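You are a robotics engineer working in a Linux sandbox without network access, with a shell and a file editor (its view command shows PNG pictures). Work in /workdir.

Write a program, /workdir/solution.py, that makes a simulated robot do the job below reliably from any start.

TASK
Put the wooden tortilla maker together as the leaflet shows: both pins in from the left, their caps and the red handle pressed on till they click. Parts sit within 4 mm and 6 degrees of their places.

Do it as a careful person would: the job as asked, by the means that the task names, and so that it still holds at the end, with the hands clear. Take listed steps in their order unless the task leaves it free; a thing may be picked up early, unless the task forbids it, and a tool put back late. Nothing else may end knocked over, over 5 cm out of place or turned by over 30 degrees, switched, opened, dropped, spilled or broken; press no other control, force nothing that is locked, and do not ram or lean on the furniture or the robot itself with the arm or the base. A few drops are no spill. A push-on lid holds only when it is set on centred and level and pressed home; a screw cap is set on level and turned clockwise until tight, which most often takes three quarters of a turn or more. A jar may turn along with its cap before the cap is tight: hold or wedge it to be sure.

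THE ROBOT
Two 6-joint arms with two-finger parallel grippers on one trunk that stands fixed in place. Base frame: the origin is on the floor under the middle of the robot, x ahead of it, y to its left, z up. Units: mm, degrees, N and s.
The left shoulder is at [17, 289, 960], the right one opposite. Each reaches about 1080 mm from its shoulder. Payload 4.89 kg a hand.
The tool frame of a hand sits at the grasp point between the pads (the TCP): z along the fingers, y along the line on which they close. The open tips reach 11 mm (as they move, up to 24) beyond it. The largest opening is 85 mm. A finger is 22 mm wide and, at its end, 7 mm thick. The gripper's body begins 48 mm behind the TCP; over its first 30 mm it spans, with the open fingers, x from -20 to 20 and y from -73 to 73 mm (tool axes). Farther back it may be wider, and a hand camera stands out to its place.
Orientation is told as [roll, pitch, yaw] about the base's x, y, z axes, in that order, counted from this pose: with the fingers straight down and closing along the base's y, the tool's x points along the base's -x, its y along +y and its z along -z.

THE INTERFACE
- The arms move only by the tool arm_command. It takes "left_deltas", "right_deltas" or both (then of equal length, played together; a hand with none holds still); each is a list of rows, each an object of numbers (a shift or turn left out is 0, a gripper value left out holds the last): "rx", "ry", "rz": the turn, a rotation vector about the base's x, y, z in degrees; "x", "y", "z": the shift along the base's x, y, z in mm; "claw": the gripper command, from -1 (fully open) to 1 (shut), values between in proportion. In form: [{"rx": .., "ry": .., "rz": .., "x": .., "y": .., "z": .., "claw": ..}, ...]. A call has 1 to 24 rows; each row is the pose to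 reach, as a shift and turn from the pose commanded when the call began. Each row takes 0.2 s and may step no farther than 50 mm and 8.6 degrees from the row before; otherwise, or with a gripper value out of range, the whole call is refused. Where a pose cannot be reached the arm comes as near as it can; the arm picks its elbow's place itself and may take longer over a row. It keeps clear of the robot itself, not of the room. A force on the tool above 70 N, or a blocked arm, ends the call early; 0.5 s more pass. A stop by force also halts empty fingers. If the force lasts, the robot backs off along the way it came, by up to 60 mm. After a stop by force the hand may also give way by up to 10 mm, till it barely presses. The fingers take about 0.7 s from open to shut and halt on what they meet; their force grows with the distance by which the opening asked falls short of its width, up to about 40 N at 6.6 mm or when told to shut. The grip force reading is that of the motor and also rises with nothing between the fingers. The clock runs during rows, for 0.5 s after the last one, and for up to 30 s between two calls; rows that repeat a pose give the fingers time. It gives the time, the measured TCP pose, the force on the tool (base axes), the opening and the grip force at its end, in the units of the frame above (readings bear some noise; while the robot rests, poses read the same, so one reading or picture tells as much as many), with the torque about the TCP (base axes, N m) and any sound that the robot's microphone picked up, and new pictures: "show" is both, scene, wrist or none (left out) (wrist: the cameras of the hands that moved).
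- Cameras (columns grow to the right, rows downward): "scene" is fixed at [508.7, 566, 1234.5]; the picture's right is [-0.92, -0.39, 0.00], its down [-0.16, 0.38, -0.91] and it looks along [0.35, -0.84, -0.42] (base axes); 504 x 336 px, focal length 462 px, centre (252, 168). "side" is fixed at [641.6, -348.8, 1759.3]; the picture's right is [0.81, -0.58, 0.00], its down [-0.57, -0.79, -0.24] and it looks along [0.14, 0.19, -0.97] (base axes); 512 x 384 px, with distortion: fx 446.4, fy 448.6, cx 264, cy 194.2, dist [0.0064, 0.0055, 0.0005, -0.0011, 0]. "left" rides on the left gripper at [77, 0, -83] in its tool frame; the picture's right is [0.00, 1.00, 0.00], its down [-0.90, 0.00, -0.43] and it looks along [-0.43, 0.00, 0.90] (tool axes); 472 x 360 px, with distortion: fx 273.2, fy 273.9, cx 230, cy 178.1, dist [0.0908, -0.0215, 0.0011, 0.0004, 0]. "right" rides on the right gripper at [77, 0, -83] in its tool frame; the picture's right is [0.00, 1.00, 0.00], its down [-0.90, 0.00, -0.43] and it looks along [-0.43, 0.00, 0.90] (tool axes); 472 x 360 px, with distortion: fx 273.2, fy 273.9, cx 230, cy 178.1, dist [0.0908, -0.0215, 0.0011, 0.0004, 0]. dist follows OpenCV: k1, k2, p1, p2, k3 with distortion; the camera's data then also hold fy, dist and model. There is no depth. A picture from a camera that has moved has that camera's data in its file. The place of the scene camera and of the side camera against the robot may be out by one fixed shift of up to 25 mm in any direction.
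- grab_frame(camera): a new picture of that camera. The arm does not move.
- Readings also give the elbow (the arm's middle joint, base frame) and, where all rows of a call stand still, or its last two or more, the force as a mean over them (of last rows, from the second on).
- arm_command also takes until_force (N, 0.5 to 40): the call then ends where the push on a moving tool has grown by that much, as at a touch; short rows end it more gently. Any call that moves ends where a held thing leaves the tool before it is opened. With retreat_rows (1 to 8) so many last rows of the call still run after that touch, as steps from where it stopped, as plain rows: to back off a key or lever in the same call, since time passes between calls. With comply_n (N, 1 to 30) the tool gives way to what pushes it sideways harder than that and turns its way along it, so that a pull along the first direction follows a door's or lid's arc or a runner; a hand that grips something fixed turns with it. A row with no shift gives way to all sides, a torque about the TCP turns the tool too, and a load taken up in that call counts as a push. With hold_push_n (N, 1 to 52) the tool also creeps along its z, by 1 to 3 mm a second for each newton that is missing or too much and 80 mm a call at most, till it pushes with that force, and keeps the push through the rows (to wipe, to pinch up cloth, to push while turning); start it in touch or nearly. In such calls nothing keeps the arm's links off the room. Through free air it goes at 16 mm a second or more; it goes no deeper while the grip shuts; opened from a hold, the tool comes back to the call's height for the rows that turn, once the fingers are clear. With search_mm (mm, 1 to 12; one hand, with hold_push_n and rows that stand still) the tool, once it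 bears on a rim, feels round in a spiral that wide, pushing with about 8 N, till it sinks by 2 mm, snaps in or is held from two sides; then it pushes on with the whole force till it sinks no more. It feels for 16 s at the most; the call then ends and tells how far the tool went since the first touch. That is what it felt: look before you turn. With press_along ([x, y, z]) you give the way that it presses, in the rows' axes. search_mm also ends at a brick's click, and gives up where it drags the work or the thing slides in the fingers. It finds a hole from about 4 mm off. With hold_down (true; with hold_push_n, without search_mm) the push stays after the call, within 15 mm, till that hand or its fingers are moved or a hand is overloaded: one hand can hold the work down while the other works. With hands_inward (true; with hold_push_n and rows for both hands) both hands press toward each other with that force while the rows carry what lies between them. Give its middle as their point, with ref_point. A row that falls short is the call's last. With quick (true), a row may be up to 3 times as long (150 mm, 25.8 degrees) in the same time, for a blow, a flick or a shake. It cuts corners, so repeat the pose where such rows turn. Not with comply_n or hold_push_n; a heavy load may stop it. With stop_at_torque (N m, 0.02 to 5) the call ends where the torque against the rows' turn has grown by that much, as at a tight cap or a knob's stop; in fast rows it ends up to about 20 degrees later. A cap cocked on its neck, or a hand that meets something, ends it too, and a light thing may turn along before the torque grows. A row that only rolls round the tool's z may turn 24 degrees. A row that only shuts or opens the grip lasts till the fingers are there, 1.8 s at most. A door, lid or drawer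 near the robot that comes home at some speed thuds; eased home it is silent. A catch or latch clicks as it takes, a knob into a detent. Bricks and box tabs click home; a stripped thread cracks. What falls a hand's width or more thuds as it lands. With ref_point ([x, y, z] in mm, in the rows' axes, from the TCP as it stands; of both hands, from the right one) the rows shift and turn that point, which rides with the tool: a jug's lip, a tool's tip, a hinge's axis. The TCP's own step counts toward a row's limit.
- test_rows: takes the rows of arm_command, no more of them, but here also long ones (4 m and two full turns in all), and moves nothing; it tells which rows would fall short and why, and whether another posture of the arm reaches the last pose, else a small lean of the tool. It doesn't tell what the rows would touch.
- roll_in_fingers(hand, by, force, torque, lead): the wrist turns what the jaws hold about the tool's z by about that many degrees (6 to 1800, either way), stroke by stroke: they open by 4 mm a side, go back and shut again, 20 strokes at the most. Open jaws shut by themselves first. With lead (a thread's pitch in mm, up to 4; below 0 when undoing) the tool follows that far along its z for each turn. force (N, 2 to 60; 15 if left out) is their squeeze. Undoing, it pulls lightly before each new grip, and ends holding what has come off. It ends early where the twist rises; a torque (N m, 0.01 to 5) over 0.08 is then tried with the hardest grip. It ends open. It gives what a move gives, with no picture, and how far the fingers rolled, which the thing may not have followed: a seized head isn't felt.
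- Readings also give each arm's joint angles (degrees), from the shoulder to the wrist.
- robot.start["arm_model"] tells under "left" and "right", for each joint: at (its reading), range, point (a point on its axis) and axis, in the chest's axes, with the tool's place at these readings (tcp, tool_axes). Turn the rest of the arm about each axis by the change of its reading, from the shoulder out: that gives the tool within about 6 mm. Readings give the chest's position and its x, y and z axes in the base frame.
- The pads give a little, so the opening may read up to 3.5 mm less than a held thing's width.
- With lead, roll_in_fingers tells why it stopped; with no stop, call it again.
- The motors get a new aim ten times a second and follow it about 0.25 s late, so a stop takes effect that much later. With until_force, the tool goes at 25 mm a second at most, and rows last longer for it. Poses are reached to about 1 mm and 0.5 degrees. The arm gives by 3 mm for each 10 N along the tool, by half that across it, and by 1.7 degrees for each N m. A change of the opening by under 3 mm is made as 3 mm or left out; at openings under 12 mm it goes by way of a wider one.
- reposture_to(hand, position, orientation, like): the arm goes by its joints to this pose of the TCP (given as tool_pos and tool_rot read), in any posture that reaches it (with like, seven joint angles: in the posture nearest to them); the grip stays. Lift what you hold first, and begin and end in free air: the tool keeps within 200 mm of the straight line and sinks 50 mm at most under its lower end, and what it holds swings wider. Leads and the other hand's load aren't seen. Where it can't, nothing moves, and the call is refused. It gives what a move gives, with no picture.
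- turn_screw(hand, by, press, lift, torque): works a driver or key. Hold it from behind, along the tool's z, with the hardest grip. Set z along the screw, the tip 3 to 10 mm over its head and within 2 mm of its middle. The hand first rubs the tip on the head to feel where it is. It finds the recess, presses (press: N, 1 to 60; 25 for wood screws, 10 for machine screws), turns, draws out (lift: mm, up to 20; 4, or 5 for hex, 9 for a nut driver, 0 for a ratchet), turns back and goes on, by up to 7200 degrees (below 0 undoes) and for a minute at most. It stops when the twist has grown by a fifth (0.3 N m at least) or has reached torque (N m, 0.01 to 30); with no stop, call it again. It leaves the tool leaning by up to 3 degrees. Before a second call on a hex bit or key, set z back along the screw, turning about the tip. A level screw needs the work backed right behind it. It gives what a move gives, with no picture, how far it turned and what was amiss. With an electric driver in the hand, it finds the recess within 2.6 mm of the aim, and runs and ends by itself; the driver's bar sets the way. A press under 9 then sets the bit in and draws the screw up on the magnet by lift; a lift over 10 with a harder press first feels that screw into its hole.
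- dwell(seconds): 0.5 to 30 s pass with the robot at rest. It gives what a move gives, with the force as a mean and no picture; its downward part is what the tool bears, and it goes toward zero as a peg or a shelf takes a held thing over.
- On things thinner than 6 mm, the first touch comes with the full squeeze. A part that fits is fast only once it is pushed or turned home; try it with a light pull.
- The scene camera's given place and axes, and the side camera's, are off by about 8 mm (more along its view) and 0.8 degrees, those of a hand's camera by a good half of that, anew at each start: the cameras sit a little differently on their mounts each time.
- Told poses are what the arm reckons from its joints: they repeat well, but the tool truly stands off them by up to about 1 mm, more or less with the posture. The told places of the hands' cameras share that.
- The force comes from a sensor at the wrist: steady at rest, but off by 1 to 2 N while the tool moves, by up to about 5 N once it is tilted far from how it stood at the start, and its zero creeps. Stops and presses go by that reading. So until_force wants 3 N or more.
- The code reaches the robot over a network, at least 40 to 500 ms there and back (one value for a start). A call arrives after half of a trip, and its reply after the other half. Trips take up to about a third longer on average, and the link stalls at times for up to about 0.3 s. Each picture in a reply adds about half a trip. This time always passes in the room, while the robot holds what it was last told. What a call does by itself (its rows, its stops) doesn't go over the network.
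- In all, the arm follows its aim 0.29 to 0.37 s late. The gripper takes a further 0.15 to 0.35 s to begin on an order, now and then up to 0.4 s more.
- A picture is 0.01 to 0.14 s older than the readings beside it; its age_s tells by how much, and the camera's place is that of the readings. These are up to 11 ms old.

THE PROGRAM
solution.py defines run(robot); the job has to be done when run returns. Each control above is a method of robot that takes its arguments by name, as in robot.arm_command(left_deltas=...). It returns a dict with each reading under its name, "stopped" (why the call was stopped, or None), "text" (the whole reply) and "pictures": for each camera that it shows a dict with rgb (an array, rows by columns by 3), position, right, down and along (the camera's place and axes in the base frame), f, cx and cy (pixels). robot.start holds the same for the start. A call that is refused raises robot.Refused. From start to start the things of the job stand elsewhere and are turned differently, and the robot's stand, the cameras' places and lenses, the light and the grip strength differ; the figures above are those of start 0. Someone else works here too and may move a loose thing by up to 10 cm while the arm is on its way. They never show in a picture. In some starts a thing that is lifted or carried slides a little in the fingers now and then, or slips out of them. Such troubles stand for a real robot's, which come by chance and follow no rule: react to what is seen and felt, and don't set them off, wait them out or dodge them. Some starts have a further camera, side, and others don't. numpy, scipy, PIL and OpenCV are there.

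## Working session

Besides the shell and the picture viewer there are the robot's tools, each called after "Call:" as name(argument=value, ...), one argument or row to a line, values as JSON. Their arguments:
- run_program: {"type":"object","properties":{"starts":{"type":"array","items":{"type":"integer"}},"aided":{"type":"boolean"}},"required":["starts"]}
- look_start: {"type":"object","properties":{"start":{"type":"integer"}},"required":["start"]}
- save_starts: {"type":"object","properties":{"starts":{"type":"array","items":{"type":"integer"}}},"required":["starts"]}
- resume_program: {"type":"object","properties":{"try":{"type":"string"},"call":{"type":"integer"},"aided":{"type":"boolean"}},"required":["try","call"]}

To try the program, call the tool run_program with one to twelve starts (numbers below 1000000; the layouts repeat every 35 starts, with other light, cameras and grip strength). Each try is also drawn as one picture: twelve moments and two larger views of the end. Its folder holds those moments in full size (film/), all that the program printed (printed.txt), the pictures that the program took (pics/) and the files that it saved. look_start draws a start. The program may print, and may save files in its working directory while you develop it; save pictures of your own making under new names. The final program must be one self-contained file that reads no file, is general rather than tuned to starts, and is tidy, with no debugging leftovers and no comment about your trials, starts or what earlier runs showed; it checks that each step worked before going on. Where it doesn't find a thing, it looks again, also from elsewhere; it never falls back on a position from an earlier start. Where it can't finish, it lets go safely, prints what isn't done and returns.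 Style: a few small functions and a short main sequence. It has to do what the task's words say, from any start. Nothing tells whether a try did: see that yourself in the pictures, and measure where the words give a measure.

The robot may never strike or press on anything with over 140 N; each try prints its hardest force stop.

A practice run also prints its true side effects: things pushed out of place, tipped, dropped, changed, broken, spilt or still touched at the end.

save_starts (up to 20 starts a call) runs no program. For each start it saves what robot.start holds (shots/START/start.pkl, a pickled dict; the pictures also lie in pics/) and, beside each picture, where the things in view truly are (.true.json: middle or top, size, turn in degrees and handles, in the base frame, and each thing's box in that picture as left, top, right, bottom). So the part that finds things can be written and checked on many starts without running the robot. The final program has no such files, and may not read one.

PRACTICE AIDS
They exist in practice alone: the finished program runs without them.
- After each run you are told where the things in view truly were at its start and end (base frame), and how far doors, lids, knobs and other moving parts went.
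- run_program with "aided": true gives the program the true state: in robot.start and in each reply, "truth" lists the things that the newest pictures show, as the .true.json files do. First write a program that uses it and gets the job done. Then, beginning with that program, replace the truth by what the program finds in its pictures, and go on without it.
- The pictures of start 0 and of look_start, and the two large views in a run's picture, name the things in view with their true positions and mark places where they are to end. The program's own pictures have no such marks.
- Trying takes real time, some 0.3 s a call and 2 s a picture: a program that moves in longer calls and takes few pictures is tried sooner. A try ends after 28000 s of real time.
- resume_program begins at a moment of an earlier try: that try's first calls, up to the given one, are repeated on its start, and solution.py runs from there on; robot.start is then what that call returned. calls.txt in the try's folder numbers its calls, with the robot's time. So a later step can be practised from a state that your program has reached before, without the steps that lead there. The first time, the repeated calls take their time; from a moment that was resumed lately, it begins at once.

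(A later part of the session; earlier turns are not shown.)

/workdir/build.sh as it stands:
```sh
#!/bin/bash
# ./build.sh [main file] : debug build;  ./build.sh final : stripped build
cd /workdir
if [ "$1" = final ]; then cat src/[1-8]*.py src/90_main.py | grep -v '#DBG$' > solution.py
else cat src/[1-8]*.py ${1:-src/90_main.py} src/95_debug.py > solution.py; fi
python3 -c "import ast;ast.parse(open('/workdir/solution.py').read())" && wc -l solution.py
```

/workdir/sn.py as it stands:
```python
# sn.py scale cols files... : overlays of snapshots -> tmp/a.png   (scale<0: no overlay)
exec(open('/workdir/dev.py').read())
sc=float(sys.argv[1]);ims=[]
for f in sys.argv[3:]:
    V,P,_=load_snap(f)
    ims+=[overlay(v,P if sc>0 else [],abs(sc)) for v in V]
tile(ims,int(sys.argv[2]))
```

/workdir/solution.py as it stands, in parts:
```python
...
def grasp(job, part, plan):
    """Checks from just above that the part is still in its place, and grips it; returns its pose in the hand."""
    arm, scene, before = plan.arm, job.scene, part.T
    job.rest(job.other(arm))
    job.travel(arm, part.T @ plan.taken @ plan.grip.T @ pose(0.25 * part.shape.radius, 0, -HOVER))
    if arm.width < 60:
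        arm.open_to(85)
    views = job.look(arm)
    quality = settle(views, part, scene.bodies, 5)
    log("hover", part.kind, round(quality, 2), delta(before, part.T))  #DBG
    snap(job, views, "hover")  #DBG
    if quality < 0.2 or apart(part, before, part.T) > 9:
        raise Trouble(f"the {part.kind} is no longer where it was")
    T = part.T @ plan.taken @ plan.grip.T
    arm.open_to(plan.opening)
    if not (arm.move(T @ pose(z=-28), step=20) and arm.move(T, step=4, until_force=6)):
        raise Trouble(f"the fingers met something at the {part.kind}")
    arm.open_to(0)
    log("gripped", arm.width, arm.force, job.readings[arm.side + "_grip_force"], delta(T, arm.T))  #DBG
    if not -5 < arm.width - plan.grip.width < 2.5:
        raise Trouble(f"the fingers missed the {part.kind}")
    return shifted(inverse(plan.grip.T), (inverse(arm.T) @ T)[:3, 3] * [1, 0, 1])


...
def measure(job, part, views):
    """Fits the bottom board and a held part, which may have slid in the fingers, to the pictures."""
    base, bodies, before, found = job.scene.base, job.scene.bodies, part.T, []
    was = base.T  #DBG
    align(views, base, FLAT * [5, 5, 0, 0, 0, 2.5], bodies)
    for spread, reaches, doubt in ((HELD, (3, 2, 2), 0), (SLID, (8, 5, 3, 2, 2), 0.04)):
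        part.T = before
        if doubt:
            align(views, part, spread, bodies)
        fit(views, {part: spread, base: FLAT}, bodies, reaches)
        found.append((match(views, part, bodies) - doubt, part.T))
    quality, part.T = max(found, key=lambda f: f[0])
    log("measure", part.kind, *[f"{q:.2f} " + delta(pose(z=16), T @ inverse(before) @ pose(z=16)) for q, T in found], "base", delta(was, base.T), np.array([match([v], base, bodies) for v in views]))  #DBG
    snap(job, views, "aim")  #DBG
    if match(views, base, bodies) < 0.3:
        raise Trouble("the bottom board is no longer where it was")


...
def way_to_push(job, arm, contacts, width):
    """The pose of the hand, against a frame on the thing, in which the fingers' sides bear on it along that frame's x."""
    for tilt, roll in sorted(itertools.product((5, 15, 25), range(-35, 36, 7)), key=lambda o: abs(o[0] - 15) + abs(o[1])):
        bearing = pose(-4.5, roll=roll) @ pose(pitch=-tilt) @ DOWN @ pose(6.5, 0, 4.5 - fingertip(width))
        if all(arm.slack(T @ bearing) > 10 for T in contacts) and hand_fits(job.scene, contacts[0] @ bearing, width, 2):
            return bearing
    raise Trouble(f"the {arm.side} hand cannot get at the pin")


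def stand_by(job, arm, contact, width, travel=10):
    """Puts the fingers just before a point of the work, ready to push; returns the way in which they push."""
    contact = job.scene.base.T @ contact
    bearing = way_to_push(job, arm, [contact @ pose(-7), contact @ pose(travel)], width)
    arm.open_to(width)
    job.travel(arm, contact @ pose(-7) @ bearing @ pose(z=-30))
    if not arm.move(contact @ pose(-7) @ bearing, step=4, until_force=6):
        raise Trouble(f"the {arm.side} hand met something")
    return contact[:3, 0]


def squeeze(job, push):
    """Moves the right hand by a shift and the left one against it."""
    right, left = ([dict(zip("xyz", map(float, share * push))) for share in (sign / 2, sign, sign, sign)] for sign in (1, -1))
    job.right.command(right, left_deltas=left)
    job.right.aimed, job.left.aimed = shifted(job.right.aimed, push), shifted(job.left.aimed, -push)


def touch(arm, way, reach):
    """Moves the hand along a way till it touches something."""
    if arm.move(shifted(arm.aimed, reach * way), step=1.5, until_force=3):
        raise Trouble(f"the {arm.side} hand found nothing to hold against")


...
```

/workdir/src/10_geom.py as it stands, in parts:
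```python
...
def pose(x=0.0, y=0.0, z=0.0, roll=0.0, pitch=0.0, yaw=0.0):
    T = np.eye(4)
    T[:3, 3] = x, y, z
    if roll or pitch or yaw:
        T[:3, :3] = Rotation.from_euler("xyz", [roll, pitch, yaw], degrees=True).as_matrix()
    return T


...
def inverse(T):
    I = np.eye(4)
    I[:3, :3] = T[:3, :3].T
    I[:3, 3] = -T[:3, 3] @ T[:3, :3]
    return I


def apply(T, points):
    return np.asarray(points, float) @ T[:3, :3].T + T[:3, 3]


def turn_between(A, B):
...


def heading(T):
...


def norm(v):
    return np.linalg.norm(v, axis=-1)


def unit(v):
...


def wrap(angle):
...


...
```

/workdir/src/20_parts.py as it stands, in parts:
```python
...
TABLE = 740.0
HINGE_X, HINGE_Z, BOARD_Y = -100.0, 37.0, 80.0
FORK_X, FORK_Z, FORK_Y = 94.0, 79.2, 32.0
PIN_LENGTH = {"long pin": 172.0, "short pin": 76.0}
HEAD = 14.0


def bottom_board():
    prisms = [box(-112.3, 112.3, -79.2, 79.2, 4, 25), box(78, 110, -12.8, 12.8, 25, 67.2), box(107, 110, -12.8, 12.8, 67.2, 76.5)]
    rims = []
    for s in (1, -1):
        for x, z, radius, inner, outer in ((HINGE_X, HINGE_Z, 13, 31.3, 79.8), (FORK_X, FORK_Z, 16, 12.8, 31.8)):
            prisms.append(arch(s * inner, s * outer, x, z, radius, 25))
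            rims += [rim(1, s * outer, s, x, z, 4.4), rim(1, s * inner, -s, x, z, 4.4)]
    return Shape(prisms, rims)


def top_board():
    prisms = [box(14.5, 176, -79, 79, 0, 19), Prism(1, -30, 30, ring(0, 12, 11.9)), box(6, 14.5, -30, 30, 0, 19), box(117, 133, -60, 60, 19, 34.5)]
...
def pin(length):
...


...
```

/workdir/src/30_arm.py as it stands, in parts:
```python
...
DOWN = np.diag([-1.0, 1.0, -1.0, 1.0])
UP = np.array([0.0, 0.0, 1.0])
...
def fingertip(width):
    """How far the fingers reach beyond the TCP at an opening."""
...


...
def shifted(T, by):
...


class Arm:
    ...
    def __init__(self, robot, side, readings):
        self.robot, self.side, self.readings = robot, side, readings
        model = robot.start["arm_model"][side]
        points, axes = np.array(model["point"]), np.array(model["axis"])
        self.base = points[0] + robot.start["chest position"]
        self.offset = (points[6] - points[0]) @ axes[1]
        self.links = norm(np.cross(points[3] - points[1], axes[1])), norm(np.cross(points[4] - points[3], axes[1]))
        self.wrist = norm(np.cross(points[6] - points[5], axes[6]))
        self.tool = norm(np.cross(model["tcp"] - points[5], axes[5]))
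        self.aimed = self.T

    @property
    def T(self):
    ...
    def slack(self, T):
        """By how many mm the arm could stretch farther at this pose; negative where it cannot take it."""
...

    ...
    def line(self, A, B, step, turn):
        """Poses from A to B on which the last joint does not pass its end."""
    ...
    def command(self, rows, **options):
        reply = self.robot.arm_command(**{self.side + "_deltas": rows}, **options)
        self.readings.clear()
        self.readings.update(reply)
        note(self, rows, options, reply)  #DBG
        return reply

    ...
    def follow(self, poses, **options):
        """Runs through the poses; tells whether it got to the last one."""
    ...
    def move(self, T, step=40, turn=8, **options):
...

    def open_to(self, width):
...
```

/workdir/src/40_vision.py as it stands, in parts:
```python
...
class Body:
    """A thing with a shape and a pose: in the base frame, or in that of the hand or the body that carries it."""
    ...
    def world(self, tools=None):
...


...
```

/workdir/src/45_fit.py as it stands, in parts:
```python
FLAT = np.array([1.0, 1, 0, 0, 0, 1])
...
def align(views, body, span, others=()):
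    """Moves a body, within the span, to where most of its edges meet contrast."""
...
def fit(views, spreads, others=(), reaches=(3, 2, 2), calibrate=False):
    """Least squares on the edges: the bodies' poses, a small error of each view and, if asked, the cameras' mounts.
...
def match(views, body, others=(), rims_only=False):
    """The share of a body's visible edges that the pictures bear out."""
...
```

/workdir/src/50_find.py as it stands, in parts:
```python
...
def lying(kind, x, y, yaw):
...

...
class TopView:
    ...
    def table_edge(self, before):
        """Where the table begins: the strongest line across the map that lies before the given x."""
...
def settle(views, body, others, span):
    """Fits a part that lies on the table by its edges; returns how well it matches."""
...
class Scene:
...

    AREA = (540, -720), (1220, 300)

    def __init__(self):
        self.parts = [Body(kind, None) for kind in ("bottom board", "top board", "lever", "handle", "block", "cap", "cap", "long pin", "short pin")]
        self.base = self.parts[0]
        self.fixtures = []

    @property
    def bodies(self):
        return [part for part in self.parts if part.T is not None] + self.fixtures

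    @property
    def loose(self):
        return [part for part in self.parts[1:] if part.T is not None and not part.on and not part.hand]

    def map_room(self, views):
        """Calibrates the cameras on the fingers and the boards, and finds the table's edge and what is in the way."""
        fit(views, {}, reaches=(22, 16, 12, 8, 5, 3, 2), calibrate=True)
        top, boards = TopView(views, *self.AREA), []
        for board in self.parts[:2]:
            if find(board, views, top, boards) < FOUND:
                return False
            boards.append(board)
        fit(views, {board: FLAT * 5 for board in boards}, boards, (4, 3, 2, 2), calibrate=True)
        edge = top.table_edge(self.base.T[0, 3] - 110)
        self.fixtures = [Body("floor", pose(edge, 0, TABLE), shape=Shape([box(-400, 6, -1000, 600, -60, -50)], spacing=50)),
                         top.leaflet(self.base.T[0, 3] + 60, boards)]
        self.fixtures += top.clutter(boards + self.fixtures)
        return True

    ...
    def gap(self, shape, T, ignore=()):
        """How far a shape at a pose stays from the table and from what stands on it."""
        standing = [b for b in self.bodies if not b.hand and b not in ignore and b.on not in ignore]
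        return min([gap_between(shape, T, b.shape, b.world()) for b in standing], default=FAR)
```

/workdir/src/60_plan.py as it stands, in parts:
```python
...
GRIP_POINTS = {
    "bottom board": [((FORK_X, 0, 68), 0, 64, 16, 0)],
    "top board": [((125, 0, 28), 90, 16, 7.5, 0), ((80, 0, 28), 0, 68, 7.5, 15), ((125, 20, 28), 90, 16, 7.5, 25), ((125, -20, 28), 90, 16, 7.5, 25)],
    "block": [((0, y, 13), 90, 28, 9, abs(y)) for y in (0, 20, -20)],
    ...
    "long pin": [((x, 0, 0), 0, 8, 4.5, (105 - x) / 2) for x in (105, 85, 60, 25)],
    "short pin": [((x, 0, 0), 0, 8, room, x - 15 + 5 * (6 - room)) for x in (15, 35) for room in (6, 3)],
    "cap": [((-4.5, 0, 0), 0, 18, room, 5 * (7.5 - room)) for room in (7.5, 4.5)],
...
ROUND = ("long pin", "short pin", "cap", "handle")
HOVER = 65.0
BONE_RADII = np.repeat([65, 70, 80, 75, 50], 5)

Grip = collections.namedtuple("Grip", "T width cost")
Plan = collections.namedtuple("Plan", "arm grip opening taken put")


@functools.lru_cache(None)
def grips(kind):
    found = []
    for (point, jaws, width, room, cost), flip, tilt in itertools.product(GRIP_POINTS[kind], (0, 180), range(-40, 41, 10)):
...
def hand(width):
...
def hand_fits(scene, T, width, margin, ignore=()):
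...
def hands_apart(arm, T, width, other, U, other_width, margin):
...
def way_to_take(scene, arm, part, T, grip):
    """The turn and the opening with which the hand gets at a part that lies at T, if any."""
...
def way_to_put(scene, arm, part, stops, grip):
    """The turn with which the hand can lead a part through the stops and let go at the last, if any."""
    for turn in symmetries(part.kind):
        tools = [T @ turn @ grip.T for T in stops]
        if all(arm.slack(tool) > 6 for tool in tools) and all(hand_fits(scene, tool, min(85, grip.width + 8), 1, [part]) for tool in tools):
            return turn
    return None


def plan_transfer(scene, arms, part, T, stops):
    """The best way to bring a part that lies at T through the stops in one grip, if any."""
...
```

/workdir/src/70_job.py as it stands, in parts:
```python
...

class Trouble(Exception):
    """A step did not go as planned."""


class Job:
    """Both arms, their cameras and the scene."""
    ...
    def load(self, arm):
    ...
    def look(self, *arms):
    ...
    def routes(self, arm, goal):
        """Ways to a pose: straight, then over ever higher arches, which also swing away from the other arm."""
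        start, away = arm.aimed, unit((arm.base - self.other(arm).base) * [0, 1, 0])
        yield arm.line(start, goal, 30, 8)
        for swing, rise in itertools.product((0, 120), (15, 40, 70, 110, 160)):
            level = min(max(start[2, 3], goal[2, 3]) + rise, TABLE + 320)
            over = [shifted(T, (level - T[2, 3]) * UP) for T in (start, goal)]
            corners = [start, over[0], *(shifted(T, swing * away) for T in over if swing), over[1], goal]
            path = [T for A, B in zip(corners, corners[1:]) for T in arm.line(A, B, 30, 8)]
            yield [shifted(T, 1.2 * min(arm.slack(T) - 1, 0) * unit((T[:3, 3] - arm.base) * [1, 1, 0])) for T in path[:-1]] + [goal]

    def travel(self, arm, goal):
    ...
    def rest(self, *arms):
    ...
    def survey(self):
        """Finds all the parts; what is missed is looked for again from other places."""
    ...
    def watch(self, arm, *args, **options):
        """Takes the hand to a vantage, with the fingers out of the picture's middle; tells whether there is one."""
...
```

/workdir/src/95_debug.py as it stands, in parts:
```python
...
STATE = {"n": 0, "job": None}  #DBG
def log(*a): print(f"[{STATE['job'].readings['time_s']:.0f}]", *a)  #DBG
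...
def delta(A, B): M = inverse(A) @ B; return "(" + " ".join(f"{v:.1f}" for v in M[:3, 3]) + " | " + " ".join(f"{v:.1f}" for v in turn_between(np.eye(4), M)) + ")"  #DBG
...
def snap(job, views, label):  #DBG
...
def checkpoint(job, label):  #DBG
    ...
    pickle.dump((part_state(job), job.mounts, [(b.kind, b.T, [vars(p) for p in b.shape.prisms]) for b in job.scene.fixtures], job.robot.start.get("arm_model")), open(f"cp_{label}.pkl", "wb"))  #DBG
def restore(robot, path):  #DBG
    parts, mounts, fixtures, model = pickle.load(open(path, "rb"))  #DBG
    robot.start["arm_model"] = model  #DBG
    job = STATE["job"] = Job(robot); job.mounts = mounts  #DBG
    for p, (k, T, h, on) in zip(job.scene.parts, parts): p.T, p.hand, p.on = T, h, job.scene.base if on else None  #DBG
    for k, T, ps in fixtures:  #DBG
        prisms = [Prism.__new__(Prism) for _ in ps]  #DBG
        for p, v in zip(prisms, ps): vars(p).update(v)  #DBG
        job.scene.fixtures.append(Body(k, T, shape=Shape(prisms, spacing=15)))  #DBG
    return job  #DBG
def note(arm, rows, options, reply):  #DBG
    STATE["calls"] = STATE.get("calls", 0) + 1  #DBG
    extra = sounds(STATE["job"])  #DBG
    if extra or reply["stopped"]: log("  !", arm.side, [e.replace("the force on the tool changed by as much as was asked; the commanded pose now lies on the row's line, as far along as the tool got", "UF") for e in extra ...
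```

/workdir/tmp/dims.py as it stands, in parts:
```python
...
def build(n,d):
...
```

View /workdir/tmp/a.png

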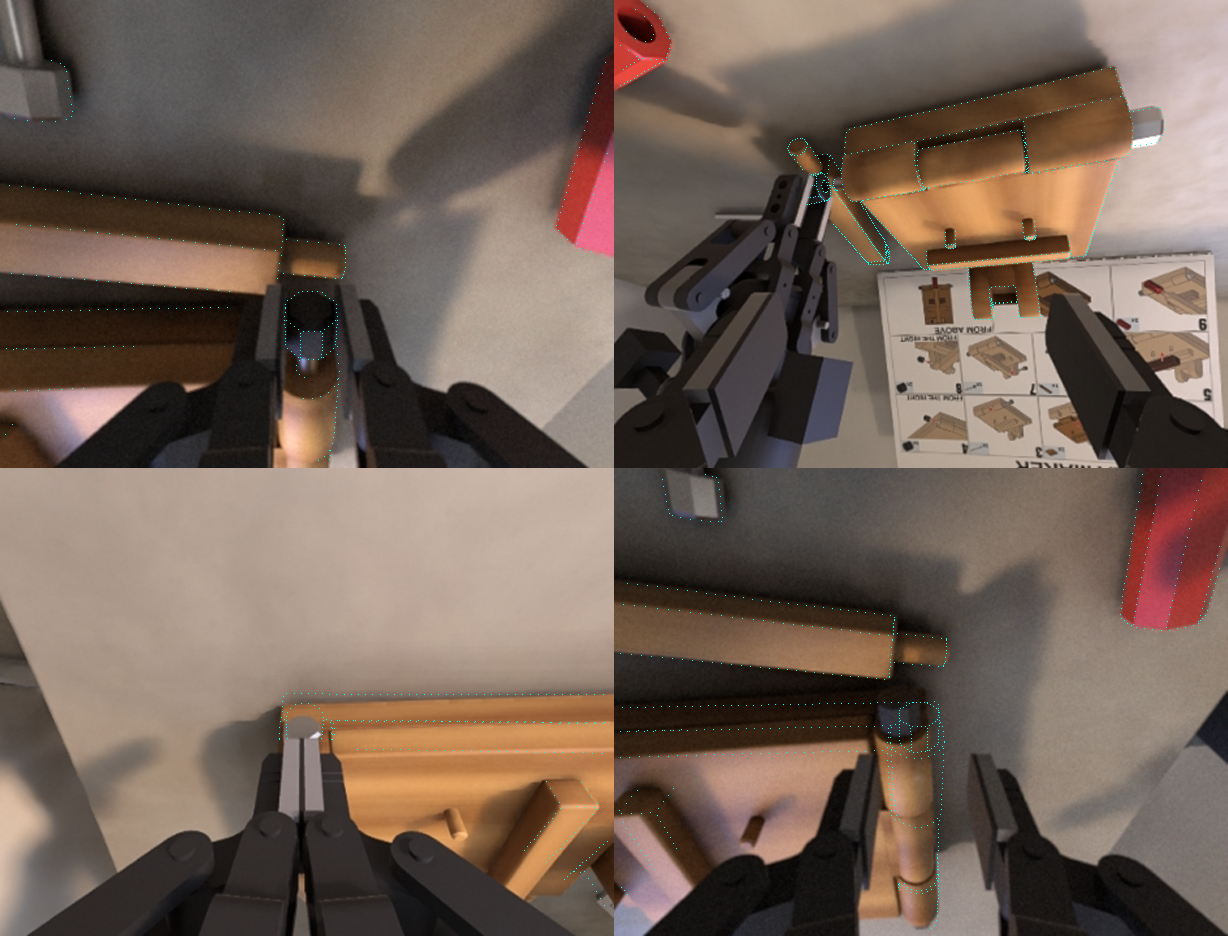

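```bash
cd /workdir
python3 - <<'E'
p='src/50_find.py';s=open(p).read()
s=s.replace('''        self.fixtures = []

''','''        self.fixtures, self.edge = [], None

''')
s=s.replace('''        edge = top.table_edge(self.base.T[0, 3] - 110)
        self.fixtures = [Body("floor", pose(edge, 0, TABLE)''','''        self.edge = top.table_edge(self.base.T[0, 3] - 110)
        self.fixtures = [Body("floor", pose(self.edge, 0, TABLE)''')
s=s.replace('''    @property
    def loose(self):
        return [part for part in self.parts[1:] if part.T is not None and not part.on and not part.hand]
''','''    def group(self, part):
        return [part] + [other for other in self.parts if other.on is part]
''')
s=s.replace(" and b not in ignore and b.on not in ignore]"," and b not in ignore]")
s=s.replace('''"""How far a shape at a pose stays from the table and from what stands on it."""''','''"""How far a shape at a pose stays from what stands on the table."""''')
s+='''
    def has_room(self, part, T, margin):
        return apply(T, part.shape.corners)[:, 0].min() > self.edge + 2 * margin and self.gap(part.shape, T, self.group(part)) > margin
'''
open(p,'w').write(s)

p='src/60_plan.py';s=open(p).read()
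s=s.replace('''[((FORK_X, 0, 68), 0, 64, 16, 0)],''','''[((FORK_X, 0, 68), 0, 64, 16, 0), ((FORK_X, 25, 70), 90, 32, 10, 60), ((FORK_X, -25, 70), 90, 32, 10, 60)],''')
s=s.replace("for x in (15, 35) for room","for x in (15, 20) for room")
s=s.replace("min(85, grip.width + 8), 1, [part]) for tool in tools)","min(85, grip.width + 10), 1, scene.group(part)) for tool in tools)")
s+='''

def free_spots(scene, part, near, yaws):
    """Poses in which a part can lie clear of the rest, the nearest to a point first."""
    for x, y in sorted(itertools.product(range(660, 1000, 25), range(-600, 200, 25)), key=lambda xy: norm(xy - near[:2])):
        for yaw in yaws:
            T = lying(part.kind, *apply(pose(x, y, yaw=yaw), -part.shape.middle)[:2], yaw)
            if scene.has_room(part, T, 18):
                yield T


def plan_stopover(scene, arms, last_arms, part, stops):
    """Where to lay a part down so that a second grip can bring it through the stops, and how to get it there."""
    T = part.world()
    turn = wrap(heading(stops[-1]) - heading(T))
    for spot in itertools.islice(free_spots(scene, part, SHARED, heading(T) + np.array([turn, turn / 2, turn / 2 + 180, 0])), 400):
        plan = plan_transfer(scene, arms, part, T, [shifted(spot, 30 * UP), spot])
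        if plan and all(plan_transfer(scene, last_arms, part, shifted(spot, by), stops) for by in ((8, 8, 0), (8, -8, 0))):
            return plan, spot
    raise Trouble(f"there is no way to take the {part.kind} to its place")


def plan_drag(scene, arms, goal):
    """A grip on the bottom board and the poses through which it slides to a goal, if any."""
    base = scene.base
    start, turn = np.r_[base.T[:2, 3], heading(base.T)], wrap(heading(goal) - heading(base.T))
    margin = min(5, scene.gap(base.shape, base.T, scene.group(base)) - 1)
    for angle, share in itertools.product([turn] + [turn - 360 * np.sign(turn)] * int(abs(turn) > 90), (1, 0, 0.5)):
        shift = np.r_[goal[:2, 3] - start[:2], 0]
        corners = start + np.array([0 * shift, share * shift, share * shift + (0, 0, angle), shift + (0, 0, angle)])
        stops = [v for a, b in zip(corners, corners[1:]) for v in np.linspace(a, b, int(np.ceil(norm((b - a) / (12, 12, 5)))) + 1)[1:]]
        path = [lying(base.kind, *v) for v in stops]
        plan = all(scene.has_room(base, T, margin) for T in path) and plan_transfer(scene, arms, base, base.T, path[::-3])
        if plan:
            return plan, path
    return None


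def way_to_push(scene, arm, contacts, width, reserve=10, ignore=()):
    """The hand's pose, in the frame of a contact, in which the fingers' sides push along that frame's x, if any."""
    for tilt, roll in sorted(itertools.product((5, 15, 25), range(-35, 36, 7)), key=lambda o: 2 * abs(o[0] - 15) + abs(o[1])):
        bearing = pose(-5.3, roll=roll) @ pose(pitch=-tilt) @ DOWN @ pose(6.5, 0, 4.5 - fingertip(width))
        if all(arm.slack(T @ bearing) > reserve for T in contacts) and hand_fits(scene, contacts[0] @ bearing, width, 2, ignore):
            return bearing
    return None


def suits(scene, arms, T, pin, reserve):
    """Whether both hands can work on a pin while the bottom board is at T."""
    (left, right), group, length = arms, scene.group(scene.base) + [pin], PIN_LENGTH[pin.kind]
    head, far_side = T @ SEATS[pin.kind] @ pose(-HEAD), T @ far_side_of(SEATS[pin.kind])
    return (abs(heading(T)) < 30
            and way_to_push(scene, left, [head @ pose(35 - length), head @ pose(25)], 0, reserve, group) is not None
            and way_to_push(scene, right, [far_side @ pose(-35), far_side @ pose(25)], 28, reserve, group) is not None
            and scene.gap(pin.shape, head @ pose(4 - length), group) > 2)
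'''
s=s.replace('''HOVER = 65.0
''','''HOVER = 65.0
SHARED = np.array([740.0, 20.0])
''')
s=s.replace('''Plan = collections.namedtuple("Plan", "arm grip opening taken put")
''','''Plan = collections.namedtuple("Plan", "arm grip opening taken put")


class Trouble(Exception):
    """A step did not go as planned."""
''')
open(p,'w').write(s)

p='src/70_job.py';s=open(p).read()
s=s.replace('''class Trouble(Exception):
    """A step did not go as planned."""


''','')
s=s.replace("(15, 40, 70, 110, 160)","(0, 25, 60, 110, 160)")
s=s.replace('''        yield arm.line(start, goal, 30, 8)
''','''        if not self.load(arm):
            yield arm.line(start, goal, 30, 8)
''')
open(p,'w').write(s)

p='src/20_parts.py';s=open(p).read()
s=s.replace('''HEAD = 14.0

''','''HEAD = 14.0

# Where the parts belong: the block on the top board, the handle on the lever, the others on the bottom board.
SEATS = {
    "top board": pose(HINGE_X, 0, 25), "block": pose(80, 0, 19), "lever": pose(FORK_X, 0, FORK_Z), "handle": pose(-217),
    "long pin": pose(HINGE_X, BOARD_Y, HINGE_Z, yaw=-90), "short pin": pose(FORK_X, FORK_Y, FORK_Z, yaw=-90),
}


def far_side_of(seat):
    """Where a pin comes out, facing back along it."""
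    return seat @ pose(2 * seat[1, 3], yaw=180)

''')
open(p,'w').write(s)

p='src/30_arm.py';s=open(p).read()
s=s.replace('''        self.aimed = self.T

''','''        self.aimed, self.heard = self.T, ""

''')
s=s.replace('''        self.readings.update(reply)
''','''        self.readings.update(reply)
        self.heard += str(reply.get("heard", ""))
''')
open(p,'w').write(s)
E
cat > src/80_steps.py <<'E'


# ---------------------------------------------------------------- handling

HELD = np.array([1.0, 0.2, 0.6, 0.4, 0.8, 0.4])
SLID = np.array([8.0, 0.3, 6.0, 0.6, 10.0, 0.6])
PLAY = np.array([1.0, 3.0, 0, 0, 0, 2.0])
ASTRAY = np.array([4.0, 4.0, 4.0, 4.0, 4.0, 4.0])


def apart(part, A, B):
    return norm(apply(A, part.shape.corners) - apply(B, part.shape.corners)).max()


def locate_base(job, views):
    """Makes sure that the bottom board is still about where it was, and refines its pose."""
    base, bodies = job.scene.base, job.scene.bodies
    was = base.T  #DBG
    align(views, base, FLAT * [6, 6, 0, 0, 0, 3], bodies)
    fit(views, {base: FLAT}, bodies)
    log("  base", delta(was, base.T), np.array([match([v], base, bodies) for v in views]))  #DBG
    if match(views, base, bodies) < 0.33:
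        snap(job, views, "lost")  #DBG
        raise Trouble("the bottom board is no longer where it was")


def locate(job, views, part, usual, unusual):
    """Refines the pose of a held or mounted part, which may be farther off than usual; returns how well it matches."""
    base, bodies, before, found = job.scene.base, job.scene.bodies, part.T, []
    for spread, reaches, doubt in ((usual, (3, 2, 2), 0), (unusual, (8, 5, 3, 2, 2) if part.kind in PIN_LENGTH else (3, 2, 2), 0.05)):
        part.T = before
        if doubt:
            align(views, part, spread, bodies)
        fit(views, {part: spread, base: FLAT}, bodies, reaches)
        found.append((match(views, part, bodies) - doubt, part.T))
    quality, part.T = max(found, key=lambda f: f[0])
    log("  locate", part.kind, *[f"{q:.2f} " + (delta(pose(z=16), T @ inverse(before) @ pose(z=16)) if part.hand else delta(before, T)) for q, T in found])  #DBG
    snap(job, views, part.kind.replace(" ", ""))  #DBG
    return quality


def grasp(job, part, plan):
    """Checks from just above that the part is still in its place, and grips it; returns its pose in the hand."""
    arm, before = plan.arm, part.world()
    log("plan", part.kind, plan.arm.side, delta(pose(), plan.grip.T @ DOWN), plan.opening, *[turn_between(pose(), T).round() for T in (plan.taken, plan.put)])  #DBG
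    job.travel(arm, before @ plan.taken @ plan.grip.T @ pose(0.25 * part.shape.radius * (not part.on), 0, -HOVER))
    if arm.width < 60:
        arm.open_to(85)
    views = job.look(arm)
    if part.on:
        locate_base(job, views)
    quality = locate(job, views, part, PLAY, ASTRAY) if part.on else settle(views, part, job.scene.bodies, 5)
    log("hover", part.kind, round(quality, 2), delta(before, part.world()))  #DBG
    snap(job, views, "hover")  #DBG
    if quality < 0.25 or apart(part, before, part.world()) > 10:
        raise Trouble(f"the {part.kind} is no longer where it was")
    T = part.world() @ plan.taken @ plan.grip.T
    arm.open_to(plan.opening)
    if not (arm.move(T @ pose(z=-28), step=20) and arm.move(T, step=4, until_force=6)):
        raise Trouble(f"the fingers met something at the {part.kind}")
    arm.open_to(0)
    log("gripped", arm.width, arm.force, job.readings[arm.side + "_grip_force"], delta(T, arm.T))  #DBG
    if not -4 < arm.width - plan.grip.width < 2.5:
        raise Trouble(f"the fingers missed the {part.kind}")
    return shifted(inverse(plan.grip.T), (inverse(arm.T) @ T)[:3, 3] * [1, 0, 1])


def take(job, part, plan):
    job.rest(job.other(plan.arm))
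    part.T, part.hand, part.on = grasp(job, part, plan), plan.arm.side, None


def let_go(job, arm, on=None):
    """Opens the hand and draws it back; what it held now lies on the table or is mounted."""
    part = job.load(arm)
    if part:
        T = arm.T @ part.T
        part.hand, part.on, part.T = None, on, inverse(on.T) @ T if on else lying(part.kind, *T[:2, 3], heading(T))
    arm.open_to(min(85, arm.width + 10))
    arm.move(arm.aimed @ pose(z=-50), step=12)


def lead(job, arm, stops, force, step=2.0):
    """Leads the hand's load slowly through poses; returns how far it ends from the last."""
    tools = [arm.aimed] + [T @ inverse(job.load(arm).T) for T in stops]
    arm.follow([T for A, B in zip(tools, tools[1:]) for T in arm.line(A, B, step, 1.5) + [B]], until_force=force)
    log("lead", delta(stops[-1], arm.T @ job.load(arm).T), arm.force, arm.width)  #DBG
    return norm(arm.T[:3, 3] - tools[-1][:3, 3])


def put_down(job, arm, spot):
    job.travel(arm, shifted(spot, 30 * UP) @ inverse(job.load(arm).T))
    lead(job, arm, [shifted(spot, -2 * UP)], 4, 3)
    let_go(job, arm)


def fetch(job, part, host, stops, arms):
    """Brings a part over its stops on a host, in two grips if need be; returns the arm and the stops as the part will pass them."""
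    scene, way = job.scene, [host.world() @ T for T in stops]
    way = [shifted(way[0], 40 * UP)] + way
    plan = plan_transfer(scene, arms, part, part.world(), way)
    if not plan:
        first, spot = plan_stopover(scene, job.arms, arms, part, way)
        take(job, part, first)
        put_down(job, first.arm, spot @ first.put)
        plan = plan_transfer(scene, arms, part, part.T, way)
        if not plan:
            raise Trouble(f"the {part.kind} lies badly")
    take(job, part, plan)
    job.travel(plan.arm, way[0] @ plan.put @ inverse(part.T))
    return plan.arm, [T @ plan.put for T in stops]


def aim(job, arm, host, goal, sight):
    """Brings the hand's load to a pose on a host, while the other hand's camera looks on."""
    part, base, other = job.load(arm), job.scene.base, job.other(arm)
    avoid = [host.world() @ goal @ inverse(part.T)]
    eyes = [arm, other] if job.watch(other, apply(host.world(), sight), heading(base.T), 70, 30, 110, avoid) else [arm]
    for _ in range(5):
        views = job.look(*eyes)
        locate_base(job, views)
        if host is not base:
            locate(job, views, host, PLAY, 2 * PLAY)
        if locate(job, views, part, HELD, SLID) < 0.2:
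            raise Trouble(f"the {part.kind} has slipped in the fingers")
        miss = apart(part, arm.T @ part.T, host.world() @ goal)
        log("aim", delta(host.world() @ goal, arm.T @ part.T))  #DBG
        if lead(job, arm, [host.world() @ goal], 5, 5) > 4:
            raise Trouble(f"the {part.kind} met something")
        if miss < 3:
            return eyes
    raise Trouble(f"the {part.kind} does not come to rest")


def enter(job, arm, host, stops, force):
    """Leads the hand's load through its stops on a host; where it catches, it is tried again a little to each side."""
    stops = [host.world() @ T for T in stops]
    way = unit(stops[-1][:3, 3] - stops[-2][:3, 3])
    u = stops[-1][:3, 1]
    v = np.cross(way, u)
    for offset in (0 * u, u, -u, v, -v):
        way_in = [shifted(T, 1.8 * offset) for T in stops]
        if lead(job, arm, way_in, force) < 3.5:
            return
        lead(job, arm, way_in[-2:-1], force)
    raise Trouble(f"the {job.load(arm).kind} does not go into its place")


def check_seat(job, part, host, seat, eyes):
    views = job.look(*eyes)
    locate_base(job, views)
    quality = locate(job, views, part, PLAY, ASTRAY)
    log("CHECK", part.kind, round(quality, 2), delta(host.world() @ seat, part.world()))  #DBG


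def bring_within_reach(job, pin):
    """Slides the bottom board by its fork to where both hands can work on a pin."""
    scene, base = job.scene, job.scene.base
    if suits(scene, job.arms, base.T, pin, 15):
        return
    places = itertools.product(range(int(scene.edge) + 180, 960, 20), range(-320, 40, 20), (0, -15, 15))
    for place in sorted(places, key=lambda p: norm(p[:2] - base.T[:2, 3]) + 4 * abs(p[2])):
        goal = lying(base.kind, *place)
        found = scene.has_room(base, goal, 12) and suits(scene, job.arms, goal, pin, 45) and plan_drag(scene, job.arms, goal)
        if found:
            plan, path = found
            log("drag", place)  #DBG
            job.rest(job.other(plan.arm))
            held = grasp(job, base, plan)
            plan.arm.follow([T @ inverse(held) for T in path], until_force=25)
            log("dragged", delta(goal, plan.arm.T @ held), plan.arm.force, plan.arm.width)  #DBG
            T = plan.arm.T @ held
            base.T = lying(base.kind, *T[:2, 3], heading(T))
            let_go(job, plan.arm)
            locate_base(job, job.look(plan.arm))
            if apart(base, base.T, goal) > 15:
                raise Trouble("the bottom board did not slide all the way")
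            return
    raise Trouble("there is no room to work on the bottom board")


def stand_by(job, arm, contact, width, travel=25):
    """Puts the fingers just before a contact on the bottom board; returns where on the hand that contact will be."""
    contact = job.scene.base.T @ contact
    bearing = way_to_push(job.scene, arm, [contact @ pose(-6), contact @ pose(travel)], width, 0)
    if bearing is None:
        raise Trouble(f"the {arm.side} hand cannot get at the pin")
    arm.open_to(width)
    job.travel(arm, contact @ pose(-6) @ bearing @ pose(z=-30))
    if not arm.move(contact @ pose(-6) @ bearing, step=4, until_force=6):
        raise Trouble(f"the {arm.side} hand met something")
    return inverse(bearing)


def hold_against(job, arm, contact, width):
    """Lays the fingers against the work, so that it cannot slide away from the other hand."""
    finger = stand_by(job, arm, contact, width)
    if arm.move(shifted(arm.aimed, 14 * (arm.T @ finger)[:3, 0]), step=1.5, until_force=3):
        raise Trouble(f"the {arm.side} hand found nothing to hold against")
    log("touch", delta(job.scene.base.T @ contact, arm.T @ finger))  #DBG
    return finger


def step_back(arm, finger):
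    arm.move(shifted(arm.aimed, -5 * (arm.T @ finger)[:3, 0]), step=3)
    arm.move(arm.aimed @ pose(z=-50), step=12)


def close_in(job, push):
    """Moves the right hand by a shift and the left one against it."""
    shares = np.r_[np.linspace(0, 1, 2 + int(norm(push) / 2))[1:], 1, 1]
    right, left = ([dict(zip("xyz", map(float, sign * share * push))) for share in shares] for sign in (1, -1))
    job.right.command(right, left_deltas=left)
    job.right.aimed, job.left.aimed = shifted(job.right.aimed, push), shifted(job.left.aimed, -push)


def press_till_click(job):
    """Both hands press toward each other, ever harder, till the right one's load clicks home; tells whether it did."""
    right = job.right
    way, idle, total = (right.T @ job.load(right).T)[:3, 0], right.force, 0
    while not clicked(right) and total < 36 and (idle - right.force) @ way < 52:
        close_in(job, 2.5 * way)
        total += 2.5
        log("  press", total, right.force, job.left.force, right.width)  #DBG
    close_in(job, -total * way)
    return clicked(right)


def clicked(arm):
    return "snap" in arm.heard or "click" in arm.heard


def find_mouth(job, part):
    """Looks into both ends of a cap or the handle to tell which one is open."""
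    arm, bodies, views = max(job.arms, key=lambda a: -norm(a.base - part.T[:3, 3])), job.scene.bodies, []
    job.rest(job.other(arm))
    for turn in (0, 180):
        if job.watch(arm, part.T[:3, 3], heading(part.T) + turn, 30, 20, 55):
            views += job.look(arm)
    options = []
    for T in [part.T @ pose(yaw=turn) for turn in (0, 180)]:
        part.T = T
        quality = settle(views, part, bodies, 4)
        options.append((match(views, part, bodies, rims_only=True), quality, part.T))
    _, quality, part.T = max(options, key=lambda option: option[0])
    log("mouth", part.kind, [(round(a, 2), round(b, 2), round(heading(T))) for a, b, T in options])  #DBG
    snap(job, views, "mouth")  #DBG
    if quality < 0.25:
        raise Trouble(f"the {part.kind} is no longer where it was")


# ---------------------------------------------------------------- the steps of the leaflet

WAYS_DOWN = {"top board": [(-12, 0, 31), (0, 0, 21)], "block": [(0, 0, 22)], "lever": [(-2, 0, 32), (-0.3, 0, 12)]}


def lay_on(job, part, host):
    seat = SEATS[part.kind]
    arm, stops = fetch(job, part, host, [shifted(seat, by) for by in WAYS_DOWN[part.kind]] + [seat], job.arms)
    eyes = aim(job, arm, host, stops[0], seat[:3, 3] + 15 * UP)
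    enter(job, arm, host, stops[:-1] + [shifted(stops[-1], -UP)], 8)
    let_go(job, arm, job.scene.base)
    check_seat(job, part, host, stops[-1], eyes)


def insert_pin(job, pin):
    seat, length, left, right, base = SEATS[pin.kind], PIN_LENGTH[pin.kind], job.left, job.right, job.scene.base
    bring_within_reach(job, pin)
    if not pin.on:
        _, stops = fetch(job, pin, base, [seat @ pose(-length - 7), seat @ pose(42 - length)], [left])
        aim(job, left, base, stops[0], seat[:3, 3])
    backing = hold_against(job, right, far_side_of(seat), 14)
    if not pin.on:
        enter(job, left, base, stops, 12)
        let_go(job, left, base)
    out = -(inverse(seat) @ pin.T)[0, 3]
    finger = stand_by(job, left, shifted(seat @ pose(-out - HEAD - 4), -UP), 0, out + 10)
    way = (base.T @ seat)[:3, 0]
    for force in (10, 20, 30):
        out = (right.T @ backing - left.T @ finger)[:3, 3] @ way - 2 * seat[1, 3] - HEAD
        log("out", out, left.force, right.force)  #DBG
        if out < 1.5:
            break
        left.move(shifted(left.aimed, (out + force / 3) * way), step=3, until_force=force)
    pin.T = seat
    step_back(left, finger)
    step_back(right, backing)
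    check_seat(job, pin, base, seat, job.arms)


def cap_pin(job, pin):
    seat, left, right, base = far_side_of(SEATS[pin.kind]) @ pose(-9), job.left, job.right, job.scene.base
    bring_within_reach(job, pin)
    cap = min((p for p in job.scene.parts if p.kind == "cap" and not p.on), key=lambda p: norm((p.T - base.T @ seat)[:3, 3]))
    find_mouth(job, cap)
    _, stops = fetch(job, cap, base, [seat @ pose(-18), seat], [right])
    aim(job, right, base, stops[0], seat[:3, 3])
    finger = hold_against(job, left, SEATS[pin.kind] @ pose(-HEAD), 0)
    right.heard = ""
    enter(job, right, base, stops, 10)
    if not press_till_click(job):
        raise Trouble("the cap did not click")
    step_back(left, finger)
    let_go(job, right, base)
    check_seat(job, cap, base, stops[-1], job.arms)


def fit_handle(job, handle, lever):
    seat, left, right, base = SEATS["handle"], job.left, job.right, job.scene.base
    find_mouth(job, handle)
    _, stops = fetch(job, handle, lever, [seat @ pose(-33), seat], [right])
    aim(job, right, lever, stops[0], (-200, 0, 0))
    right.heard = ""
    enter(job, right, lever, stops, 6)
    for grip in grips("lever"):
        T = lever.world() @ grip.T
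        way = way_to_take(job.scene, left, lever, lever.world(), grip)
        if way and all(hands_apart(left, T @ pose(z=-back), 85, right, right.T, right.width, 15) for back in (0, HOVER)):
            grasp(job, lever, Plan(left, grip, way[1], way[0], way[0]))
            break
    else:
        raise Trouble("the left hand cannot get at the lever")
    if not press_till_click(job):
        raise Trouble("the handle did not click")
    let_go(job, left)
    let_go(job, right, base)
    check_seat(job, handle, lever, stops[-1], job.arms)
E
cat > src/90_main.py <<'E'


def run(robot):
    job = STATE["job"] = Job(robot)
    job.survey()
    steps(job, 0)


def steps(job, first, last=99):
    base, top, lever, handle, block, _, _, long_pin, short_pin = job.scene.parts
    todo = [(lay_on, top, base), (insert_pin, long_pin), (cap_pin, long_pin), (lay_on, block, top), (bring_within_reach, short_pin),
            (lay_on, lever, base), (insert_pin, short_pin), (cap_pin, short_pin), (fit_handle, handle, lever)]
    for i, (step, *parts) in list(enumerate(todo))[first:last]:
        checkpoint(job, str(i))
        step(job, *parts)
    job.rest(*job.arms)
E
python3 - <<'E'
p='/workdir/src/95_debug.py';s=open(p).read()
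s=s.replace('''    return job  #DBG''','''    job.scene.edge = job.scene.fixtures[0].T[0, 3]  #DBG
    return job  #DBG''')
s=s.replace('def restore(robot, path):  #DBG\n','def restore(robot, path, calls=0):  #DBG\n    STATE["calls"] = calls  #DBG\n')
s=s.replace(''', [k for k in reply if not k.startswith(("left", "right", "chest", "time", "text", "stopped", "pict", "truth"))])''',')')
open(p,'w').write(s)
E
cat > tmp/m1.py <<'E'
E
cat > res.sh <<'E'
#!/bin/bash
# res.sh run checkpoint calls first [last]
cd /workdir
( sed '/^def run(robot)/,/^$/d' src/90_main.py; printf '\n\ndef run(robot):\n    steps(restore(robot, "/workdir/runs/%s/cp_%s.pkl", %s), %s, %s)\n' $1 $2 $3 $4 ${5:-99} ) > tmp/m1.py
./build.sh tmp/m1.py
E
chmod +x res.sh; ./res.sh 015_start0 pin 65 2; cat tmp/pl.py
```

```text
1508 solution.py
exec(open('dev.py').read())
class R:pass
for n in range(35):
    r=R();r.start=pickle.load(open(f'shots/{n}/start.pkl','rb'));job=Job(r);S=job.scene
    B=true_bodies(json.load(open(f'/workdir/shots/{n}/pics/000_scene.true.json'))['things'])
    for p in S.parts:
        b=next(b for b in B if b.kind==p.kind);B.remove(b);p.T=lying(p.kind,*b.T[:2,3],heading(b.T))
    seat=pose(HINGE_X,0,25);t0=time.time()
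    pl=plan_transfer(S,job.arms,S.parts[1],S.parts[1].T,[S.base.T@shifted(seat,b) for b in [(-12,0,31),(0,0,0)]])
    print(n,pl and (pl.arm.side,delta(pose(),pl.grip.T@DOWN),pl.opening),round(time.time()-t0,1))
```

Call:
resume_program(
  try="015_start0",
  call=65,
  aided=true,
)

```text
start 0: the program crashed; ended at 313 s after 60 calls; force stops 0; side effects: tortilla block is still touched; picture: runs/016_start0/film.png
truly, at the start (base frame, mm): bottom board middle [907.0, -231.0, 788.0], turned -82.0 degrees; top board middle [945.0, 0.0, 757.0], turned -111.0 degrees; pressure block middle [751.0, 58.0, 751.0], turned -45.0 degrees; wooden lever middle [922.0, -361.0, 752.0], turned -90.0 degrees; long pin middle [727.0, -134.0, 747.0], turned 73.0 degrees; short pin middle [914.0, -451.0, 747.0], turned 87.0 degrees; pin cap middle [689.0, -284.0, 749.0], turned 159.0 degrees; pin cap middle [993.0, -467.0, 749.0], turned -175.0 degrees; lever handle middle [729.0, -420.0, 754.0], turned -163.0 degrees; red tape gun middle [866.0, 214.0, 769.0], turned 10.0 degrees
truly, at the end (base frame, mm): bottom board middle [908.0, -233.0, 788.0], turned -82.0 degrees; top board middle [890.0, -235.0, 782.0], turned -82.0 degrees; pressure block middle [885.0, -236.0, 817.0], turned -82.0 degrees; wooden lever middle [922.0, -361.0, 752.0], turned -90.0 degrees; long pin middle [809.0, -246.0, 777.0], turned -172.0 degrees; short pin middle [914.0, -451.0, 747.0], turned 87.0 degrees; pin cap middle [821.0, -335.0, 777.0], turned -173.0 degrees; pin cap middle [993.0, -467.0, 749.0], turned -175.0 degrees; lever handle middle [729.0, -420.0, 754.0], turned -163.0 degrees; tortilla maker leaflet middle [1202.0, -172.0, 873.0], turned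 -87.0 degrees; red tape gun middle [866.0, 214.0, 769.0], turned 10.0 degrees
truly, parts that move: brown carton right wall turns from 90 (shut) to 0 (open) degrees: 2 at the start, 2 to 2 on the way, 2 at the end; brown carton right top flap turns from 90 (shut) to 0 (open) degrees: -0 at the start, -0 to -0 on the way, -0 at the end; brown carton back bottom flap turns from 90 (shut) to 0 (open) degrees: 0 at the start, 0 to 0 on the way, 0 at the end; brown carton back wall turns from 90 (shut) to 0 (open) degrees: 178 at the start, 178 to 178 on the way, 178 at the end; brown carton back top flap turns from 90 (shut) to 0 (open) degrees: 0 at the start, 0 to 0 on the way, 0 at the end
 70 50
[282]   base (0.5 2.0 0.0 | 0.0 0.0 -0.1) [0.61 0.67]
[282]   locate top board 0.71 (0.4 -1.1 0.0 | 0.0 0.0 0.5) 0.67 (0.4 -1.1 -0.0 | 0.0 0.0 0.5)
[282]   locate block 0.78 (-0.1 -0.1 -0.1 | -0.1 0.1 0.1) 0.73 (-0.1 -0.1 -0.1 | -0.1 0.2 0.1)
[282] aim (-0.9 -1.6 40.2 | -0.2 0.3 -0.1)
[286] lead (-0.2 -0.5 0.4 | -0.2 0.3 -0.1) [ 0.   0.6 -0.2] 28.1
[287]   base (-0.4 0.1 0.0 | 0.0 0.0 0.1) [0.54 0.69]
[287]   locate top board 0.68 (-0.0 -0.5 0.0 | -0.0 0.0 0.2) 0.64 (-0.0 -0.7 -0.0 | -0.0 0.0 0.2)
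[287]   locate block 0.74 (-0.0 0.0 0.1 | -0.1 0.1 -0.0) 0.69 (-0.0 0.0 0.1 | -0.1 0.1 -0.0)
[287] aim (0.1 -0.5 0.3 | -0.3 0.3 -0.1)
[289] lead (0.1 -0.5 0.2 | -0.1 -0.1 -0.1) [ 0.3  0.2 -0.1] 28.1
[292]   ! right ['stopped in row 10 (right hand): UF']
[292] lead (0.2 0.4 14.5 | -0.1 -0.1 -0.0) [-0.1 -0.1 -0.7] 28.1
[294] lead (-0.1 0.1 0.0 | 0.4 0.0 -0.1) [ 0.   0.3 -0.8] 28.1
[297]   ! right ['stopped in row 10 (right hand): UF']
[297] lead (0.1 -0.7 15.1 | -0.2 -0.2 -0.1) [ 1.  -1.8  1. ] 28.1
[299] lead (-0.6 0.5 -0.7 | 0.3 0.0 0.4) [ 0.4  0.3 -0.7] 28.1
[302]   ! right ['stopped in row 10 (right hand): UF']
[302] lead (0.3 0.6 16.1 | -0.1 -0.1 0.3) [0.2 0.1 0.4] 28.1
[304] lead (-0.1 0.3 -0.4 | 0.4 0.0 -0.2) [-0.2  0.6 -0.3] 28.1
[306]   ! right ['stopped in row 11 (right hand): UF']
[306] lead (-0.1 0.1 15.8 | 0.0 0.0 -0.2) [0.2 0.4 0.2] 28.1
[308] lead (-0.1 -0.2 -0.1 | 0.5 0.1 0.2) [-0.1  0.2  0. ] 28.1
[311]   ! right ['stopped in row 11 (right hand): UF']
[311] lead (0.8 -0.0 15.3 | 0.5 0.0 0.3) [1.8 1.5 1. ] 28.1
[313] lead (-1.0 0.3 -0.4 | -0.1 0.0 -0.2) [-0.1 -0.2 -0.5] 28.1
Traceback (most recent call last):
  File "solution.py", line 1474, in run
    steps(restore(robot, "/workdir/runs/015_start0/cp_pin.pkl", 65), 2, 99)
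    ~~~~~^^^^^^^^^^^^^^^^^^^^^^^^^^^^^^^^^^^^^^^^^^^^^^^^^^^^^^^^^^^^^^^^^^
  File "solution.py", line 1469, in steps
    step(job, *parts)
    ~~~~^^^^^^^^^^^^^
  File "solution.py", line 1393, in lay_on
    enter(job, arm, host, stops[:-1] + [shifted(stops[-1], -UP)], 8)
    ~~~~~^^^^^^^^^^^^^^^^^^^^^^^^^^^^^^^^^^^^^^^^^^^^^^^^^^^^^^^^^^^
  File "solution.py", line 1278, in enter
    raise Trouble(f"the {job.load(arm).kind} does not go into its place")
<run_path>.Trouble: the block does not go into its place
```

```bash
cd /workdir && head -36 runs/016_start0/printed.txt | cut -c1-170; python3 sn.py 1.4 2 $(ls runs/016_start0/s*mouth.pkl | tail -1) $(ls runs/016_start0/*block.pkl | tail -1)
```

```text
[168] CHECKPOINT 2 65
[173] vantage right 0.0 20 0 0
[178] vantage right 0.0 20 0 0
[187] mouth cap [(np.float64(0.69), np.float64(0.65), 84), (np.float64(0.05), np.float64(0.59), -96)]
[187] plan cap right (-7.7 0.0 18.0 | 0.0 -10.0 0.0) 40 [0. 0. 0.] [0. 0. 0.]
[196] hover cap 0.75 (0.1 -0.5 0.0 | 0.0 0.0 -1.8)
[203] gripped 18.1 [-0.01  0.09  0.06] 40.0 (-0.2 0.0 0.0 | 0.1 -0.0 -0.2)
[206] vantage left -35.0 40 0 50
[215]   base (0.5 -1.6 0.0 | 0.0 0.0 0.0) [0.64 0.72]
[215]   locate cap 0.63 (-0.5 -0.1 0.1 | -0.0 0.3 0.0) 0.58 (-0.5 -0.2 0.0 | -0.2 1.3 -0.0)
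[215] aim (2.8 0.8 39.8 | 0.0 0.3 -0.1)
[219] lead (-0.1 -0.5 -0.1 | 0.2 -0.2 -0.1) [ 0.1 -0.3  0.5] 18.1
[220]   base (-0.0 0.0 0.0 | 0.0 0.0 -0.2) [0.63 0.72]
[220]   locate cap 0.67 (-0.3 -0.1 -0.1 | -0.0 -0.0 -0.1) 0.63 (-0.4 -0.1 -0.1 | -0.0 -0.2 -0.3)
[220] aim (-0.4 -0.8 0.1 | 0.2 -0.2 0.1)
[222] lead (0.2 0.4 0.3 | 0.2 -0.2 0.1) [ 0.3  0.1 -0.1] 18.1
[232]   ! left ['stopped in row 7 (left hand): UF']
[232] touch (0.4 -0.2 0.4 | -0.0 0.2 0.1)
[236] lead (-0.4 0.8 -0.1 | 0.1 -0.1 0.1) [ 0.6 -1.8 -0.6] 18.1
[237]   press 2.5 [ 1.16 -8.76 -0.23] [-3.84  9.18  2.25] 18.1
[239]   press 5.0 [  2.74 -13.7   -1.08] [-5.12 14.71  3.41] 18.1
[241]   ! right ['heard: snap']
[241]   press 7.5 [  3.16 -19.82  -0.67] [-9.31 20.64  4.48] 18.1
[250]   base (-0.2 -1.8 0.0 | 0.0 0.0 0.2) [0.59 0.67]
[250]   locate cap 0.52 (-0.2 -0.2 0.0 | -0.0 -0.0 -0.4) 0.55 (1.7 -0.1 -2.9 | 1.0 2.6 -0.3)
[250] CHECK cap 0.55 (2.3 0.4 -2.9 | 1.2 2.5 -0.2)
[250] CHECKPOINT 3 100
[256] plan block right (0.0 0.0 27.5 | 0.0 0.0 90.0) 50 [0. 0. 0.] [0. 0. 0.]
[263] hover block 0.85 (0.5 0.5 0.0 | 0.0 0.0 0.1)
[270] gripped 28.1 [0.07 0.21 0.19] 39.8 (-0.6 -0.2 -0.5 | 0.0 -0.3 0.1)
[274] vantage left -35.0 40 70 50
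[282]   base (0.5 2.0 0.0 | 0.0 0.0 -0.1) [0.61 0.67]
[282]   locate top board 0.71 (0.4 -1.1 0.0 | 0.0 0.0 0.5) 0.67 (0.4 -1.1 -0.0 | 0.0 0.0 0.5)
[282]   locate block 0.78 (-0.1 -0.1 -0.1 | -0.1 0.1 0.1) 0.73 (-0.1 -0.1 -0.1 | -0.1 0.2 0.1)
[282] aim (-0.9 -1.6 40.2 | -0.2 0.3 -0.1)
[286] lead (-0.2 -0.5 0.4 | -0.2 0.3 -0.1) [ 0.   0.6 -0.2] 28.1
```

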